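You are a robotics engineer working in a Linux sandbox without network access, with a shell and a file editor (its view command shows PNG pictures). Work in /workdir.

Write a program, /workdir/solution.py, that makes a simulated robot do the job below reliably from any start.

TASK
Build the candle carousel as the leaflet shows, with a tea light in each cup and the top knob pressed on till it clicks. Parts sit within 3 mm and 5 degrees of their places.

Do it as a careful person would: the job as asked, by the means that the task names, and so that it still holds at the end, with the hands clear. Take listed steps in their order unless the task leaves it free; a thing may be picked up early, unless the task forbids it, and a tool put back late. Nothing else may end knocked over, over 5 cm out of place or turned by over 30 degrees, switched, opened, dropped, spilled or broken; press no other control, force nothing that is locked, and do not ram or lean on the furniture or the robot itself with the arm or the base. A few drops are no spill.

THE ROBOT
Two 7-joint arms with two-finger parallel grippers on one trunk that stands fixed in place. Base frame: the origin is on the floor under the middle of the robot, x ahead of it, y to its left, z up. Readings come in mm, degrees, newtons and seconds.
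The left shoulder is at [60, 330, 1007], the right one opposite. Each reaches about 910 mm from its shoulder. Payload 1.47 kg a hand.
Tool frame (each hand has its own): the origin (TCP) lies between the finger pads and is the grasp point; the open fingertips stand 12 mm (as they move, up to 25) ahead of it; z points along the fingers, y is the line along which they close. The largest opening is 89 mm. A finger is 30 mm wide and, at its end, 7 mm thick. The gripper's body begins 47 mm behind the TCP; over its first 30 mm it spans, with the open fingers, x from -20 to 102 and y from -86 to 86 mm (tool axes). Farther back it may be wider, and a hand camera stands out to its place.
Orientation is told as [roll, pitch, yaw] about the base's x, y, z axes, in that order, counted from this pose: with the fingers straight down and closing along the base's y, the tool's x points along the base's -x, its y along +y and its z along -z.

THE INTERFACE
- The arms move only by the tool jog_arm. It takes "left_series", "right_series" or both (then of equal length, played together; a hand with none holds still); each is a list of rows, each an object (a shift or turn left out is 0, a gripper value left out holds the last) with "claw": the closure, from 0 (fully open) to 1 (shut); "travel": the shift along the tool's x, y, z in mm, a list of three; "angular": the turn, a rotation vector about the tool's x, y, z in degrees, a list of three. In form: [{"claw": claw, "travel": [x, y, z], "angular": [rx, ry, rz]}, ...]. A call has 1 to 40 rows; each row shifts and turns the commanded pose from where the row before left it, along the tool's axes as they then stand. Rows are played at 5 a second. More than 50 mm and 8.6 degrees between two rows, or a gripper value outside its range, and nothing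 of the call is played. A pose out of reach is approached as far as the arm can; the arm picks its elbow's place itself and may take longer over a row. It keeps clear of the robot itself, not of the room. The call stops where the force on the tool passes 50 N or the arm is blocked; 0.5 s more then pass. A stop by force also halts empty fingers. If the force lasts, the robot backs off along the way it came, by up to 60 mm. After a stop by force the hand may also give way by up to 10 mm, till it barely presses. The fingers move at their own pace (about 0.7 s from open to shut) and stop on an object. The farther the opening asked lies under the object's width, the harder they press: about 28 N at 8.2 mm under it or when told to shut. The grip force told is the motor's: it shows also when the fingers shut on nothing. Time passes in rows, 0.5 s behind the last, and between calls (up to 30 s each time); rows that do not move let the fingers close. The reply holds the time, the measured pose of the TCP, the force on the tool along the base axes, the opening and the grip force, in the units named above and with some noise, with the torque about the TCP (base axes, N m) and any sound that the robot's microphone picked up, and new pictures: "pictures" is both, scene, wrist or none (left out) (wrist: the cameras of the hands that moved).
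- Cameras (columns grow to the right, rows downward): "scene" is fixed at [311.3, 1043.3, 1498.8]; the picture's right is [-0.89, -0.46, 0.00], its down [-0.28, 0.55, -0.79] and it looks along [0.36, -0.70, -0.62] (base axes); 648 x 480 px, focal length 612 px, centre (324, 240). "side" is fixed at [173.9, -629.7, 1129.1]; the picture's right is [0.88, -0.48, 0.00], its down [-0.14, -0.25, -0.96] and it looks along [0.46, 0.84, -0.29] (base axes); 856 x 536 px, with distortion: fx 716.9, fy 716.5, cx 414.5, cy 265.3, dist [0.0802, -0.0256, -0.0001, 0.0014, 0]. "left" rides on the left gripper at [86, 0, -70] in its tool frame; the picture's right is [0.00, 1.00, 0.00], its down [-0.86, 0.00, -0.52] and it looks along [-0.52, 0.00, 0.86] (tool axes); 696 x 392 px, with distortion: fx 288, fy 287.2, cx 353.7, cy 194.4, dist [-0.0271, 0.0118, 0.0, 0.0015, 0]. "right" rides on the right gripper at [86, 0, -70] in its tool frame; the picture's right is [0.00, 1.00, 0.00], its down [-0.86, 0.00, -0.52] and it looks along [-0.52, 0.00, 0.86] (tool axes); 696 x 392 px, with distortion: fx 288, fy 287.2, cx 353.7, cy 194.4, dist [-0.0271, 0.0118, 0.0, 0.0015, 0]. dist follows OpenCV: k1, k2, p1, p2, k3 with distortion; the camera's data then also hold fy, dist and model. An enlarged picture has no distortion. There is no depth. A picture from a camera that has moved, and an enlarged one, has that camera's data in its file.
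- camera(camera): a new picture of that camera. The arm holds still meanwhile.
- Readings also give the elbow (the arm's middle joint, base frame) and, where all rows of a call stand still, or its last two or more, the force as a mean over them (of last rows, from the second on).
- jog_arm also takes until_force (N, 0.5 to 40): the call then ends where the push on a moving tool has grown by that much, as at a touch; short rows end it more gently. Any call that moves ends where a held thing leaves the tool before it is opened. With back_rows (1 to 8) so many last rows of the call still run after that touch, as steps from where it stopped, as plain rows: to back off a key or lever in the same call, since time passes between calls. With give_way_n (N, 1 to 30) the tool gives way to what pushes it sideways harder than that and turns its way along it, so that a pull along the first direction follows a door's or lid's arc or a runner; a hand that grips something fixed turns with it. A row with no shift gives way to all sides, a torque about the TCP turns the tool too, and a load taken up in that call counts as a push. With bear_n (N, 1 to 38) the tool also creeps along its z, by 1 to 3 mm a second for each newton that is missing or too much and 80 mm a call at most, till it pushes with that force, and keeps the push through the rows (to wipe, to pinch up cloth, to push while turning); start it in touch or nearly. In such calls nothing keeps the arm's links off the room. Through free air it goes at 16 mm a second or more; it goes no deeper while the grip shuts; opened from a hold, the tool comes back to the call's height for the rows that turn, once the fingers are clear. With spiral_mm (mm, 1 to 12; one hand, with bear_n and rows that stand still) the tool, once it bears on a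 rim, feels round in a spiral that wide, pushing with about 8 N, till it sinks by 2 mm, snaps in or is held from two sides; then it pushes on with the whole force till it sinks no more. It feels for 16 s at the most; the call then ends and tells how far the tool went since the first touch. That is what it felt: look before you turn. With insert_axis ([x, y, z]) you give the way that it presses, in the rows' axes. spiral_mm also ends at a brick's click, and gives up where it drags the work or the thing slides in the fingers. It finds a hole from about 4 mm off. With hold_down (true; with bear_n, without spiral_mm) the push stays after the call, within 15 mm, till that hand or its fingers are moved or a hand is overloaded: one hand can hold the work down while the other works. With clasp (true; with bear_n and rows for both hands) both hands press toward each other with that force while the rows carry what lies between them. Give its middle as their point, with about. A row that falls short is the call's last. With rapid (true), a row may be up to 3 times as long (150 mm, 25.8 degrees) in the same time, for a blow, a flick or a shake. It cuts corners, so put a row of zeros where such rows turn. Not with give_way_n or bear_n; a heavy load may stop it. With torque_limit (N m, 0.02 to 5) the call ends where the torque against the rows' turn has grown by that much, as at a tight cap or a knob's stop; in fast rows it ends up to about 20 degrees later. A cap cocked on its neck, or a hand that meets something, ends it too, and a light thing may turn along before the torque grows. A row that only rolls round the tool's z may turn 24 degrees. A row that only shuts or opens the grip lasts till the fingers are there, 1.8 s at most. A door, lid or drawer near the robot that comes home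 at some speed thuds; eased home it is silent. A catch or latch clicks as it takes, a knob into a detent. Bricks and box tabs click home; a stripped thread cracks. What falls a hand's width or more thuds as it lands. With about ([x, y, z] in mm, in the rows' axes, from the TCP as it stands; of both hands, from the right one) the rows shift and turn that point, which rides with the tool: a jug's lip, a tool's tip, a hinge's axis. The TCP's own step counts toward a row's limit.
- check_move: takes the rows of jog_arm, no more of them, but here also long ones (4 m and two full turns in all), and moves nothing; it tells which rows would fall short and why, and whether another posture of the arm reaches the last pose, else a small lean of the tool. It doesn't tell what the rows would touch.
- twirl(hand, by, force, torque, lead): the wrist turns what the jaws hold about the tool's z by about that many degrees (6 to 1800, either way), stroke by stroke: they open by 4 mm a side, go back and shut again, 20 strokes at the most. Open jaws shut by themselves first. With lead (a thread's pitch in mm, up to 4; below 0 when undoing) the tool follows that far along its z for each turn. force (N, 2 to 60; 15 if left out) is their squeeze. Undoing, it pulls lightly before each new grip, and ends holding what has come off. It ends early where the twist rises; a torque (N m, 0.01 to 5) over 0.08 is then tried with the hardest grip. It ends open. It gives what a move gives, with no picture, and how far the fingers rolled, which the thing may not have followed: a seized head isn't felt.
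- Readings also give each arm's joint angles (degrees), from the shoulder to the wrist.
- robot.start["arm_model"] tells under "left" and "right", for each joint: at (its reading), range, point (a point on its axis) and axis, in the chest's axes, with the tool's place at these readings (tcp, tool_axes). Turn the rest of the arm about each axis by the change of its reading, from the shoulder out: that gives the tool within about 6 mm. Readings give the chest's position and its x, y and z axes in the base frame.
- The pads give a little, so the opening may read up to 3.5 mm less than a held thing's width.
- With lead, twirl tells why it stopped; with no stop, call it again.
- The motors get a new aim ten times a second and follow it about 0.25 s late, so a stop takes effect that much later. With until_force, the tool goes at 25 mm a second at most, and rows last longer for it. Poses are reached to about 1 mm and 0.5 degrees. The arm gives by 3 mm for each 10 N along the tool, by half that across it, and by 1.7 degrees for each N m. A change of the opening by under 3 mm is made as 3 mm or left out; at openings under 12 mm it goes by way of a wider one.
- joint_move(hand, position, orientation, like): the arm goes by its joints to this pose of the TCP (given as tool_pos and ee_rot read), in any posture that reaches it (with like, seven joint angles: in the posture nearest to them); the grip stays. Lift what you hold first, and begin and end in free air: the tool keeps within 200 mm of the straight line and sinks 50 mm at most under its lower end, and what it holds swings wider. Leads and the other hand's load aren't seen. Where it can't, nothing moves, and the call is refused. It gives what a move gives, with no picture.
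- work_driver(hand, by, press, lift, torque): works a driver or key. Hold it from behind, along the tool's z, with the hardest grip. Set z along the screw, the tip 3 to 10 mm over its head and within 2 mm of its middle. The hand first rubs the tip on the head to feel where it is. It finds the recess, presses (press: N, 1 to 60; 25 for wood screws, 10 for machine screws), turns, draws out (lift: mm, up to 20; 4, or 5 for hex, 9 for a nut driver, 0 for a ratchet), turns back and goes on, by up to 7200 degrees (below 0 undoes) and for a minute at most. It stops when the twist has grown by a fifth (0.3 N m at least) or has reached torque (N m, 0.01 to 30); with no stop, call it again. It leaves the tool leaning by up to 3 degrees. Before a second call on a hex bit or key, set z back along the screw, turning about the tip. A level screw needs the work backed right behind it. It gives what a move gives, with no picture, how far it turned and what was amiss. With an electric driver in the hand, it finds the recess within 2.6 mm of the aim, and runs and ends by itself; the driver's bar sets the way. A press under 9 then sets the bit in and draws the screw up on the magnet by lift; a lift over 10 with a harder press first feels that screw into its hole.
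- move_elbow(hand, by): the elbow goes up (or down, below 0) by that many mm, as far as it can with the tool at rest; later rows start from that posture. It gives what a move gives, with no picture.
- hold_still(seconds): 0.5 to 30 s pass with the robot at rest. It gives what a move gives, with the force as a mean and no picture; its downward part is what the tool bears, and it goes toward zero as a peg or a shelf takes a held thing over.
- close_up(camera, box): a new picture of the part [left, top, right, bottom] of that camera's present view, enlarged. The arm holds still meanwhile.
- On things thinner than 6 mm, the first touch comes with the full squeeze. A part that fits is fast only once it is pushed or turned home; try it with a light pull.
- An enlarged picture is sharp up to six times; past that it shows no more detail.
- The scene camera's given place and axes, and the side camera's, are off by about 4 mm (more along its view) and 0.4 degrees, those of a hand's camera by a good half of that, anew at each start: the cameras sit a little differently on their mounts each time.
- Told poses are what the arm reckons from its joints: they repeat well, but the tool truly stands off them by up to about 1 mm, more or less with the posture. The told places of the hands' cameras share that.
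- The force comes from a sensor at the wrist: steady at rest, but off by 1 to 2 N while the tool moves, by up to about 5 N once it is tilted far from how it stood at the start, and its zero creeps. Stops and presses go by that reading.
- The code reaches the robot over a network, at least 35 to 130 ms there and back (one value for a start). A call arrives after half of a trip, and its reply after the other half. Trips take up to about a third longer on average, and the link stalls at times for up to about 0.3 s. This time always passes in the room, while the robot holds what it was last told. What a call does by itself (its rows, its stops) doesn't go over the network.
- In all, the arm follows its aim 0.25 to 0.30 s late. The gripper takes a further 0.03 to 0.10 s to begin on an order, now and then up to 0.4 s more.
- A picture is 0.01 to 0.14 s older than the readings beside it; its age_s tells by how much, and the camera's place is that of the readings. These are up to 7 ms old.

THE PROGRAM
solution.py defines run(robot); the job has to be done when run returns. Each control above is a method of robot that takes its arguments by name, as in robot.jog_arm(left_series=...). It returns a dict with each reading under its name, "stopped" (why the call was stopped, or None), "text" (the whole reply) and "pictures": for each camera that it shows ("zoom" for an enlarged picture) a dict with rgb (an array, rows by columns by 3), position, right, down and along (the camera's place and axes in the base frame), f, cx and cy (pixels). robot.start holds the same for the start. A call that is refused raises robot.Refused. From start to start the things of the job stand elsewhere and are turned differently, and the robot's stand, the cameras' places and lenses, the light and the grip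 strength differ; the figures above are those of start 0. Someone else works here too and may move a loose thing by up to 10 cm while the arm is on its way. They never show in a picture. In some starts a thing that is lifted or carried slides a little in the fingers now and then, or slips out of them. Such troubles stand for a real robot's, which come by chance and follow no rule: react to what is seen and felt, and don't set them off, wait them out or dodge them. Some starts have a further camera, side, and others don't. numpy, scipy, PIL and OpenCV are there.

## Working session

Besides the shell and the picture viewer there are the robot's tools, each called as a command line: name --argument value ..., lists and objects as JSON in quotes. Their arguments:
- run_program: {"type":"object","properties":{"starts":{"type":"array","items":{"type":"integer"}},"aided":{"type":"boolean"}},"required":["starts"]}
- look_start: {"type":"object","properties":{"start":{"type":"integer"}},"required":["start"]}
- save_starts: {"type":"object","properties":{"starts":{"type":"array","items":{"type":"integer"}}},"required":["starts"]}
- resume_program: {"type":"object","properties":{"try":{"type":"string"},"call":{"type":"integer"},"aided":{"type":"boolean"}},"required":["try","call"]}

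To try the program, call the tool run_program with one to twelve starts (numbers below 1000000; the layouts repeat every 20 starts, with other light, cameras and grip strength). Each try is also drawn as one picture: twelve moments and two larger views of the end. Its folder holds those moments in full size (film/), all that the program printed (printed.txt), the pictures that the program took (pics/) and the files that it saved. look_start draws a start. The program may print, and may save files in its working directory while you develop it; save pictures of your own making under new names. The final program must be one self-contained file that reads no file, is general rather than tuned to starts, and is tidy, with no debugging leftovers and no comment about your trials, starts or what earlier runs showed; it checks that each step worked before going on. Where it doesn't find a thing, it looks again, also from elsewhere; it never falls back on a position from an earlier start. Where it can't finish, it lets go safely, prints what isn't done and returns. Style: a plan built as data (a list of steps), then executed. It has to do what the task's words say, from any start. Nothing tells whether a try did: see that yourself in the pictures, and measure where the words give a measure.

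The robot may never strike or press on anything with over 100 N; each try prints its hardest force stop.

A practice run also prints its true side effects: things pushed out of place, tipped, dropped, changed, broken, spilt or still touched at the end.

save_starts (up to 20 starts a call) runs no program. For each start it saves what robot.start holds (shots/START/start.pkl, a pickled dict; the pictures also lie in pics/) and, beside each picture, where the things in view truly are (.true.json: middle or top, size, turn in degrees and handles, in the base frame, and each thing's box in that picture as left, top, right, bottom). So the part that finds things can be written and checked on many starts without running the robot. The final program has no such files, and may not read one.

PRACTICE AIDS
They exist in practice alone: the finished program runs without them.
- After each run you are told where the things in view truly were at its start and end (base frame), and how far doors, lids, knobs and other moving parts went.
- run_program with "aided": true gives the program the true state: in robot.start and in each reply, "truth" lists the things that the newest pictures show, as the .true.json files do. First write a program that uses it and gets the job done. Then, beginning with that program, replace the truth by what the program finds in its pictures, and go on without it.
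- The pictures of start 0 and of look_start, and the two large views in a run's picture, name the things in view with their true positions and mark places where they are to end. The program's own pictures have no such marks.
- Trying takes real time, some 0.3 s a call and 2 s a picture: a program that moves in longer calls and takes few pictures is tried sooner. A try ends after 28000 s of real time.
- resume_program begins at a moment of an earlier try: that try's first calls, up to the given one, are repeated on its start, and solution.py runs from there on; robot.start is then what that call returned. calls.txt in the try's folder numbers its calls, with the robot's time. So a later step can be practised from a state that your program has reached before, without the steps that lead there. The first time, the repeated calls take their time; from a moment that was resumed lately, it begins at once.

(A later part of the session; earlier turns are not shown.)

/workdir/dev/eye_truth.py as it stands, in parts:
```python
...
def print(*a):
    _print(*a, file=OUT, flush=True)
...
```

View /tmp/a.png

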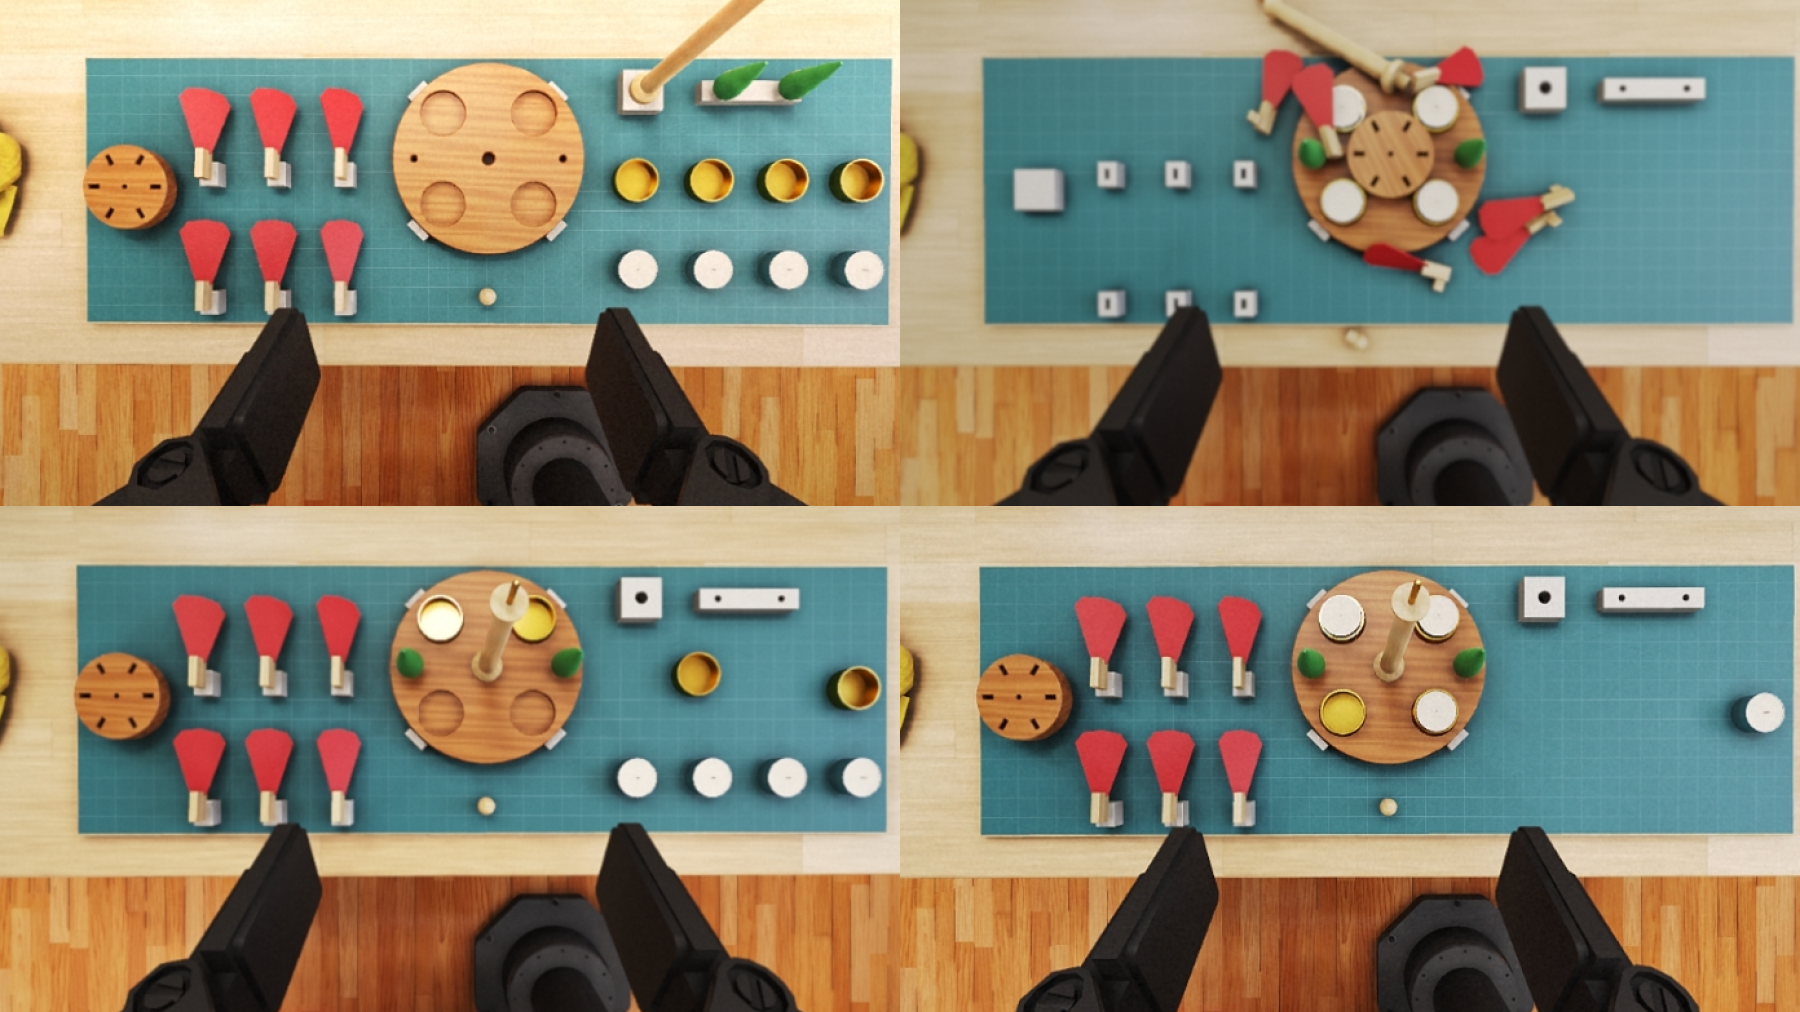

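```bash
cd /workdir/runs/014_start18; ls; head -c 5000 out.txt; grep -n "SETBACK\|LOST\|MOVED" out.txt
```

```text
calls.txt
film
film.png
log.pkl
out.txt
pics
printed.txt
solution.py
post from [795.  95. 740.] to [725. 250. 744.] tilt 26 ease 14.0 t 10.1
    route [14.] 0.1
    hover post truth-mine [ 0.   0.  -0.5] yaw -90.0 0.0 tilt 0
    gripped 15.0 [ 1.3 -0.6  0.4] [16. 47.  2. 74. -2. 33.  1.]
    gripped post truth-mine [2.  1.  1.5] yaw -94.0 -17.7 tilt 1
    place [713.1 250.2 873.9  -6.8  26.2] 14.0
    route [10.] 0.2
    held post truth-mine [-0.3  0.1 -0.2] yaw -83.0 -6.8 tilt 1
    host base no truth
    entry error [-0.3  0.5  0.1] [  7.  26.  -0. 106.   0.  22.  -0.] [0.9 0.5 0. ]
    lowered True gap 12.3 [0.1 0.5] [0.8 0.4 1.2] {}
    lowered True gap 11.8 [3.  0.3] [0.6 0.5 1.2] {}
    seated post truth-mine [-1.9  0.1 -0.5] yaw -83.0 -6.7 tilt 3
    placed post far [119.   41.  -82.5]
tree from [795.  17. 738.] to [725. 176. 744.] tilt 28 ease 13.6 t 35.9
    route [14. 14.] 0.2
    hover tree truth-mine [ 0.   0.  -0.5] yaw -90.0 0.0 tilt 0
    gripped 25.8 [1.  0.3 0.6] [20. 64.  4. 61. -7. 27.  4.]
    gripped tree truth-mine [0.  1.  0.5] yaw -90.0 -23.1 tilt 2
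    place [720.4 174.3 775.5  14.9  28. ] 13.6
    route [11.2] 0.3
    held tree truth-mine [0.2 1.7 0.4] yaw -52.0 14.9 tilt 2
    host base no truth
    entry error [-0.2  0.2 -0.4] [ 33.  43. -21. 100.  -6.  16.  41.] [ 0.4  0.8 -0.4]
    lowered True gap 4.2 [0. 0.] [ 0.1  0.7 -0.3] {}
    lowered False gap -0.6 [-0.2  0.1] [0.7 0.9 0. ] {}
    seated tree truth-mine [0.1 0.9 1.1] yaw -51.0 14.8 tilt 1
    placed tree truth-mine [ 0.   0.  -0.5] yaw -51.0 0.0 tilt 0
tree from [795. -47. 738.] to [725. 324. 744.] tilt 28 ease 9.7 t 61.4
    route [13.6 14. ] 0.2
    hover tree truth-mine [ 0.   0.  -0.5] yaw -90.0 0.0 tilt 0
    gripped 25.8 [1.3 0.1 1.6] [26. 75.  4. 40. -5. 36.  2.]
    gripped tree truth-mine [-0.   1.   0.5] yaw -89.0 -27.2 tilt 1
    place [721.1 326.3 775.5 -32.5  27.9] 13.6
    route [14.  11.2] 3.1
    held tree truth-mine [-0.2  1.9  0.3] yaw -95.0 -32.4 tilt 1
    host base no truth
    entry error [ 0.3 -0.2 -0.1] [-21.  40.  22. 103.  12.  16. -50.] [1.1 0.5 0.7]
    lowered False gap 0.2 [ 0.2 -0.4] [1.  0.2 2.5] {}
    seated tree truth-mine [-0.2  1.5  0.3] yaw -95.0 -32.5 tilt 1
    placed tree truth-mine [ 0.   0.  -0.5] yaw -94.0 0.0 tilt 0
cup from [705. 100. 726.] to [770. 205. 739.] tilt 12 ease 7.4 t 89.0
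    route [14. 14.] 1.8
    hover cup truth-mine [ 0.   0.  -0.5] yaw -90.0 0.0 tilt 0
    gripped 42.2 [0.2 0.2 0.8] [  7.  52.  15.  81.  -9.  39. -26.]
    gripped cup truth-mine [1.  1.  0.5] yaw -90.0 -47.6 tilt 0
    place [770.8 207.7 770.9  73.9  11.9] 7.4
    route [14.  14.   8.8] 12.3
    held cup truth-mine [ 0.7  1.9 -0.3] yaw 31.0 74.0 tilt 0
    host base no truth
    entry error [-0.1  0.2  0.1] [ 19.  70. -16.  41.   3.  69.  87.] [-0.7  0.4 -0.2]
    lowered False gap -0.3 [-0.3 -0.8] [-0.1 -1.4  1.1] {}
    seated cup truth-mine [0.2 1.9 0.8] yaw 31.0 74.0 tilt 1
    placed cup truth-mine [ 0.   1.  -0.5] yaw 30.0 0.0 tilt 0
cup from [705.  25. 726.] to [770. 295. 739.] tilt 0 ease 7.6 t 124.5
    route [ 8.7 14. ] 4.2
    hover cup truth-mine [ 0.   0.  -0.5] yaw -90.0 0.0 tilt 0
    gripped 42.8 [-0.8  0.   0.5] [23. 69.  6. 44. -6. 67.  2.]
    gripped cup truth-mine [0.  1.  0.5] yaw -90.0 -25.3 tilt 0
    place [770.  294.9 768.5   9.4  -0. ] 7.6
    route [14.  13.1  8.4] 16.5
    held cup truth-mine [-0.   1.6 -0.1] yaw -56.0 8.9 tilt 0
    host base no truth
    entry error [ 0.  -0.3  0.4] [ 4. 66. -3. 46.  3. 68. 12.] [-0.3  0.  -0.4]
    lowered False gap -0.1 [ 0.1 -0.4] [-0.4  0.   1.7] {}
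    seated cup truth-mine [-0.1  1.4 -0.4] yaw -55.0 9.5 tilt 0
    placed cup truth-mine [ 0.   1.  -0.5] yaw -55.0 0.0 tilt 0
cup from [705. -50. 726.] to [680. 205. 739.] tilt 8 ease 9.0 t 162.3
    route [ 8.4 14.  12.4] 8.7
    hover cup truth-mine [ 0.   0.  -0.5] yaw -90.0 0.0 tilt 0
    gripped 42.8 [0.3 0.4 0.4] [28. 72.  6. 41. -6. 60.  2.]
    gripped cup truth-mine [1.  1.  0.5] yaw -90.0 -30.5 tilt 0
    place [681.6 205.4 770.2  -3.3   8.1] 11.3
    route [14.  13.6] 0.5
    held cup truth-mine [-0.   1.8  0.3] yaw -63.0 -3.6 tilt 0
    host base no truth
    entry error [ 0.1  0.  -0.4] [12. 40. -0. 95. -1. 37. 10.] [0.2 0.4 0.3]
    lowered False gap 0.1 [ 0.5 -0.1] [-2.3 -0.8  3.3] {}
    seated cup truth-mine [-0.4  1.1 -0.6] yaw -63.0 -3.2 tilt 0
    placed cup truth-mine [ 0.   1.  -0.5] yaw -63.0 0.0 tilt 0
cup from [ 705. -125.  726.] to [680. 295. 739.] tilt 20 ease 9.9 t 195.9
    route [13.7 14. ] 0.3
    hover cup truth-mine [ 0.   0.  -0.5] yaw -90.0 0.0 tilt 0
    gripped 42.8 [1.  0.2 0.9] [32. 71.  7. 47. -9. 42.  4.]
    gripped cup truth-mine [0.  1.  0.5] yaw -90.0 -35.2 tilt 0
    place [679.7 294.8 771.3  20.7  20.1] 10.0
    route [14.  10.5] 0.4
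    held cup truth-mine [0.5 0.7 0.8] yaw -34.0 20.4 tilt 0
    host base no truth
    entry error [ 0.3 -0.1 -0.2] [ 17.  35. -13. 110.  -5.  18.  32.] [ 0.   0.5 -0.2]
    lowered False gap 0.0 [0.1 0.1] [-0.2  0.4  1.7] {}
    seated cup truth-mine [-0.1  0.9  0.5] 247:SETBACK not gripped 574.8 [588.9 250.  760.5 -88.6   0. ] {} held None
249:MOVED {'name': 'carousel post', 'centre': [842.0, 313.0, 744.0], 'size': [30.0, 30.0, 192.0], 'yaw': 99.0, 'tilt': 101, 'foot_top_z': [709.0, 779.0]} [117.   63.  -83.5]
250:MOVED {'name': 'fan hub', 'centre': [724.0, 251.0, 751.0], 'size': [81.0, 81.0, 14.0], 'yaw': -150.0, 'tilt': 0, 'foot_top_z': [744.0, 758.0]} [-118.   -62.   -71.5]
251:MOVED {'name': 'fan blade', 'centre': [805.0, 194.0, 743.0], 'size': [90.0, 37.0, 31.0], 'yaw': -64.0, 'tilt': 35, 'foot_top_z': [704.0, 782.0]} [ 22.1 -23.  -19. ]
252:MOVED {'name': 'fan blade', 'centre': [617.0, 233.0, 738.0], 'size': [90.0, 37.0, 31.0], 'yaw': 74.0, 'tilt': 92, 'foot_top_z': [712.0, 765.0]} [-48.1 -52.  -24. ]
253:MOVED {'name': 'fan blade', 'centre': [765.0, 314.0, 755.0], 'size': [90.0, 37.0, 31.0], 'yaw': 16.0, 'tilt': 41, 'foot_top_z': [729.0, 781.0]} [-17.9  29.   -7. ]
254:MOVED {'name': 'fan blade', 'centre': [644.0, 124.0, 735.0], 'size': [90.0, 37.0, 31.0], 'yaw': 126.0, 'tilt': 149, 'foot_top_z': [707.0, 763.0]} [-80. -59. -27.]
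256:SETBACK no grip 583.8 [ 599.8  280.2 1007.     0.    31. ] {} held None
259:SETBACK no grip 592.1 [ 599.7  280.2 1006.9    0.    31. ] {} held None
```

```bash
cd /workdir/runs; python - <<'E'
import re,glob,collections
S=collections.defaultdict(list)
for f in sorted(glob.glob('01[234]_start*/out.txt')):
    kind=None
    for l in open(f):
        m=re.match(r'(post|tree|cup|tea light|hub|blade|knob) from',l)
        if m: kind=m.group(1); cur=[]; S[kind].append((f[:11],cur))
        m=re.match(r'\s+lowered (\w+) gap (\S+)',l)
        if m: cur.append(m.group(1)[0]+m.group(2))
        m=re.match(r'\s+pressed (\d+) (\w+) gap (\S+) (.*)',l)
        if m: cur.append(f"P{m.group(1)}{m.group(2)[0]}{m.group(3)}"+('*' if 'snap' in m.group(4) else ''))
for k,v in S.items():
    if k=='knob':
        for r,c in v: print(r,c)
    else: print(k,len(v),' '.join('/'.join(c) for r,c in v if c))
E
head -30 014_start9/calls.txt | cut -c1-200; cd ../dev; python - <<'E'
from off import *
for e in raw('014_start9')[:8]:
    p=pic(e); print(e['tag'],p['rgb'].shape,p['f'],p['cx'],p['cy'],p['position'],p['right'])
E
```

```text
post 12 F0.0 F0.2 F-0.3 F0.4 F0.1 F0.0 F-1.1 F0.6 T12.3/T11.8 F-0.9 F0.2 F-0.3
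tree 24 T8.8/T8.7 F0.2 F0.7 T8.8/F5.0 T8.7/F5.1 F0.0 T8.4/F4.7 T9.3/F-0.7 F0.0 T8.4/F5.0 T8.5/F-0.2 F0.1 F0.3 T8.5/F-0.2 F-0.0 F0.2 T4.2/F-0.6 F0.2 F0.0 F0.1 F-0.2 F0.2 T8.1/F4.4 F0.1
cup 51 F0.2 F-0.6 T1.3 T1.7/F1.6 T3.9/F-0.1 F0.2 F0.1 F0.5 T3.0/F0.2 F-0.1 T1.8/F0.2 T2.4/F2.4 T3.9/F3.4 T3.4/F-0.4 F-0.2 F0.1 T1.2 F0.1 F0.1 F0.1 F0.2 T-0.3 F0.0 F-0.1 F0.5 F0.3 F0.1 F-0.5 F-0.2 F0.2 T1.5 F0.0 F-0.3 F-0.1 F0.1 F0.0 T2.8/F0.0 F0.0 F0.1 F-0.0 F0.0 F0.0 F1.0 F0.7 F0.8 F-0.0 T2.9/F1.5 T3.5/F1.2
tea light 50 F0.1 F-0.7 F0.8 F0.1 F1.1 F-0.1 F-0.2 F0.3 F-0.5 F-0.4 F0.2 F1.0 F1.1 F-0.0 F-0.3 F-0.1 F-0.1 T0.3 F-0.2 F-0.2 F0.2 F0.3 F0.1 F-0.5 F0.6 F0.1 F0.2 F0.2 F0.4 F0.0 F0.7 F0.3 F-0.3 F0.3 F0.2 F0.5 F0.5 F0.2 F0.6 F-0.2 F0.3 F0.3 F-0.2 F0.8 F1.1 F-0.0 F1.6/F1.6
hub 12 F-0.1 F-0.4 F-0.1 F-0.3 F0.0 F-0.2 F-0.2 F-0.2 F-1.3 F-0.1 F0.1 F0.1
blade 72 F-0.8 F-0.6 F-0.6 F-0.7 F-0.6 F-0.7 F-0.7 F-0.8 F-0.6 F-0.8 T10.9/T10.9 F-0.6 F-0.6 F-0.8 F-0.7 F-0.2 F-0.0 F-0.5 F-0.7 F-0.7 F-0.3 F-0.4 F-0.6 F-0.5 F-0.9 F-0.9 F-0.4 F-0.7 F-0.9 F-0.8 F-0.6 F-0.1 F-0.7 F-0.4 F-0.7 F-1.0 F-1.0 F-0.3 F1.7/F1.7 F-0.3 F-0.6 F-0.8 F-1.3 F-0.7 F-0.7 F-0.9 F-1.0 F-0.2 F-1.4 F-1.2 F-0.4 F-2.2 F-1.0 F-0.4 F-0.7 F-0.7 F-0.9 F-0.5 F-0.7 F-0.4 F-0.7 F-1.0 F-0.1 F-0.3 F-0.3 F-0.4 F-0.6 F-0.9 F-0.1 F-1.6 F-0.6 F-0.2
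014_start10 ['F2.0', 'F2.0', 'P15F1.7', 'P25F1.7', 'P35F1.7']
014_start11 ['F1.8', 'F1.8', 'P15F1.3', 'P25F1.3', 'P35F1.3']
014_start12 ['F2.2', 'F2.2', 'P15F1.8', 'P25F1.8', 'P35F1.8']
014_start13 ['F1.9', 'F1.9', 'P15F0.6*', 'P25F0.6', 'P35F0.6']
014_start14 ['F2.4', 'F2.4', 'P15F2.2', 'P25F2.2', 'P35F2.1']
014_start15 ['F2.2', 'F2.2', 'P15F1.6', 'P25F1.5', 'P35F1.5']
014_start16 ['F2.1', 'F2.1', 'P15F1.7', 'P25F1.7', 'P35F1.7']
014_start17 ['F2.2', 'F2.2', 'P15F1.3', 'P25F1.3', 'P35F1.3']
014_start18 []
014_start18 []
014_start18 []
014_start19 ['F2.0', 'F2.0', 'P15F1.8', 'P25F1.8', 'P35F1.8']
014_start8/ ['T9.8', 'F7.8', 'P15F3.0', 'P25F2.6', 'P35F2.1']
014_start9/ ['F2.4', 'F2.4', 'P15F1.8', 'P25F1.7', 'P35F1.7']
1 2.2 s joint_move
2 5.7 s joint_move
3 6.5 s jog_arm
4 6.5 s close_up
5 7.8 s jog_arm
6 7.8 s close_up
7 9.1 s jog_arm
8 9.2 s close_up
9 10.6 s jog_arm
10 10.7 s camera
11 13.6 s jog_arm
12 14.8 s jog_arm
13 14.9 s close_up
14 15.7 s jog_arm
15 19.7 s jog_arm
16 21.3 s jog_arm
17 21.4 s close_up
18 23.0 s jog_arm
19 24.2 s jog_arm
20 27.1 s jog_arm
21 27.1 s close_up
22 27.2 s close_up
23 28.0 s jog_arm
24 29.1 s jog_arm
25 31.9 s jog_arm
26 31.9 s close_up
27 33.2 s jog_arm
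28 35.6 s jog_arm
29 35.6 s close_up
30 37.7 s jog_arm
('fingers', 88.8) (390, 696, 3) 399.6 354.0 109.4 [ 637.1  279.9 1111.9] [-0. -1. -0.]
('fingers', 50) (390, 696, 3) 658.7 355.5 -42.7 [ 637.1  279.9 1111.9] [-0. -1. -0.]
('fingers', 16) (390, 696, 3) 675.6 355.6 -36.8 [ 637.1  279.9 1111.9] [-0. -1. -0.]
('survey',) (392, 696, 3) 288.0 353.7 194.4 [ 637.1  279.9 1111.9] [-0. -1. -0.]
('hover', 1) (390, 696, 3) 1296.5 349.4 74.0 [ 830.6   86.  1062.1] [-0.3  -0.95  0.  ]
('gripped', 1) (390, 696, 3) 516.4 355.2 27.9 [828.7  84.6 972.6] [-0.31 -0.95  0.  ]
('held', 1) (390, 696, 3) 516.4 355.2 27.9 [759.  245.9 998.7] [-0.12 -0.99 -0.  ]
('host', 0) (390, 696, 3) 476.8 352.9 184.4 [759.1 246.1 998.7] [-0.12 -0.99 -0.  ]
```

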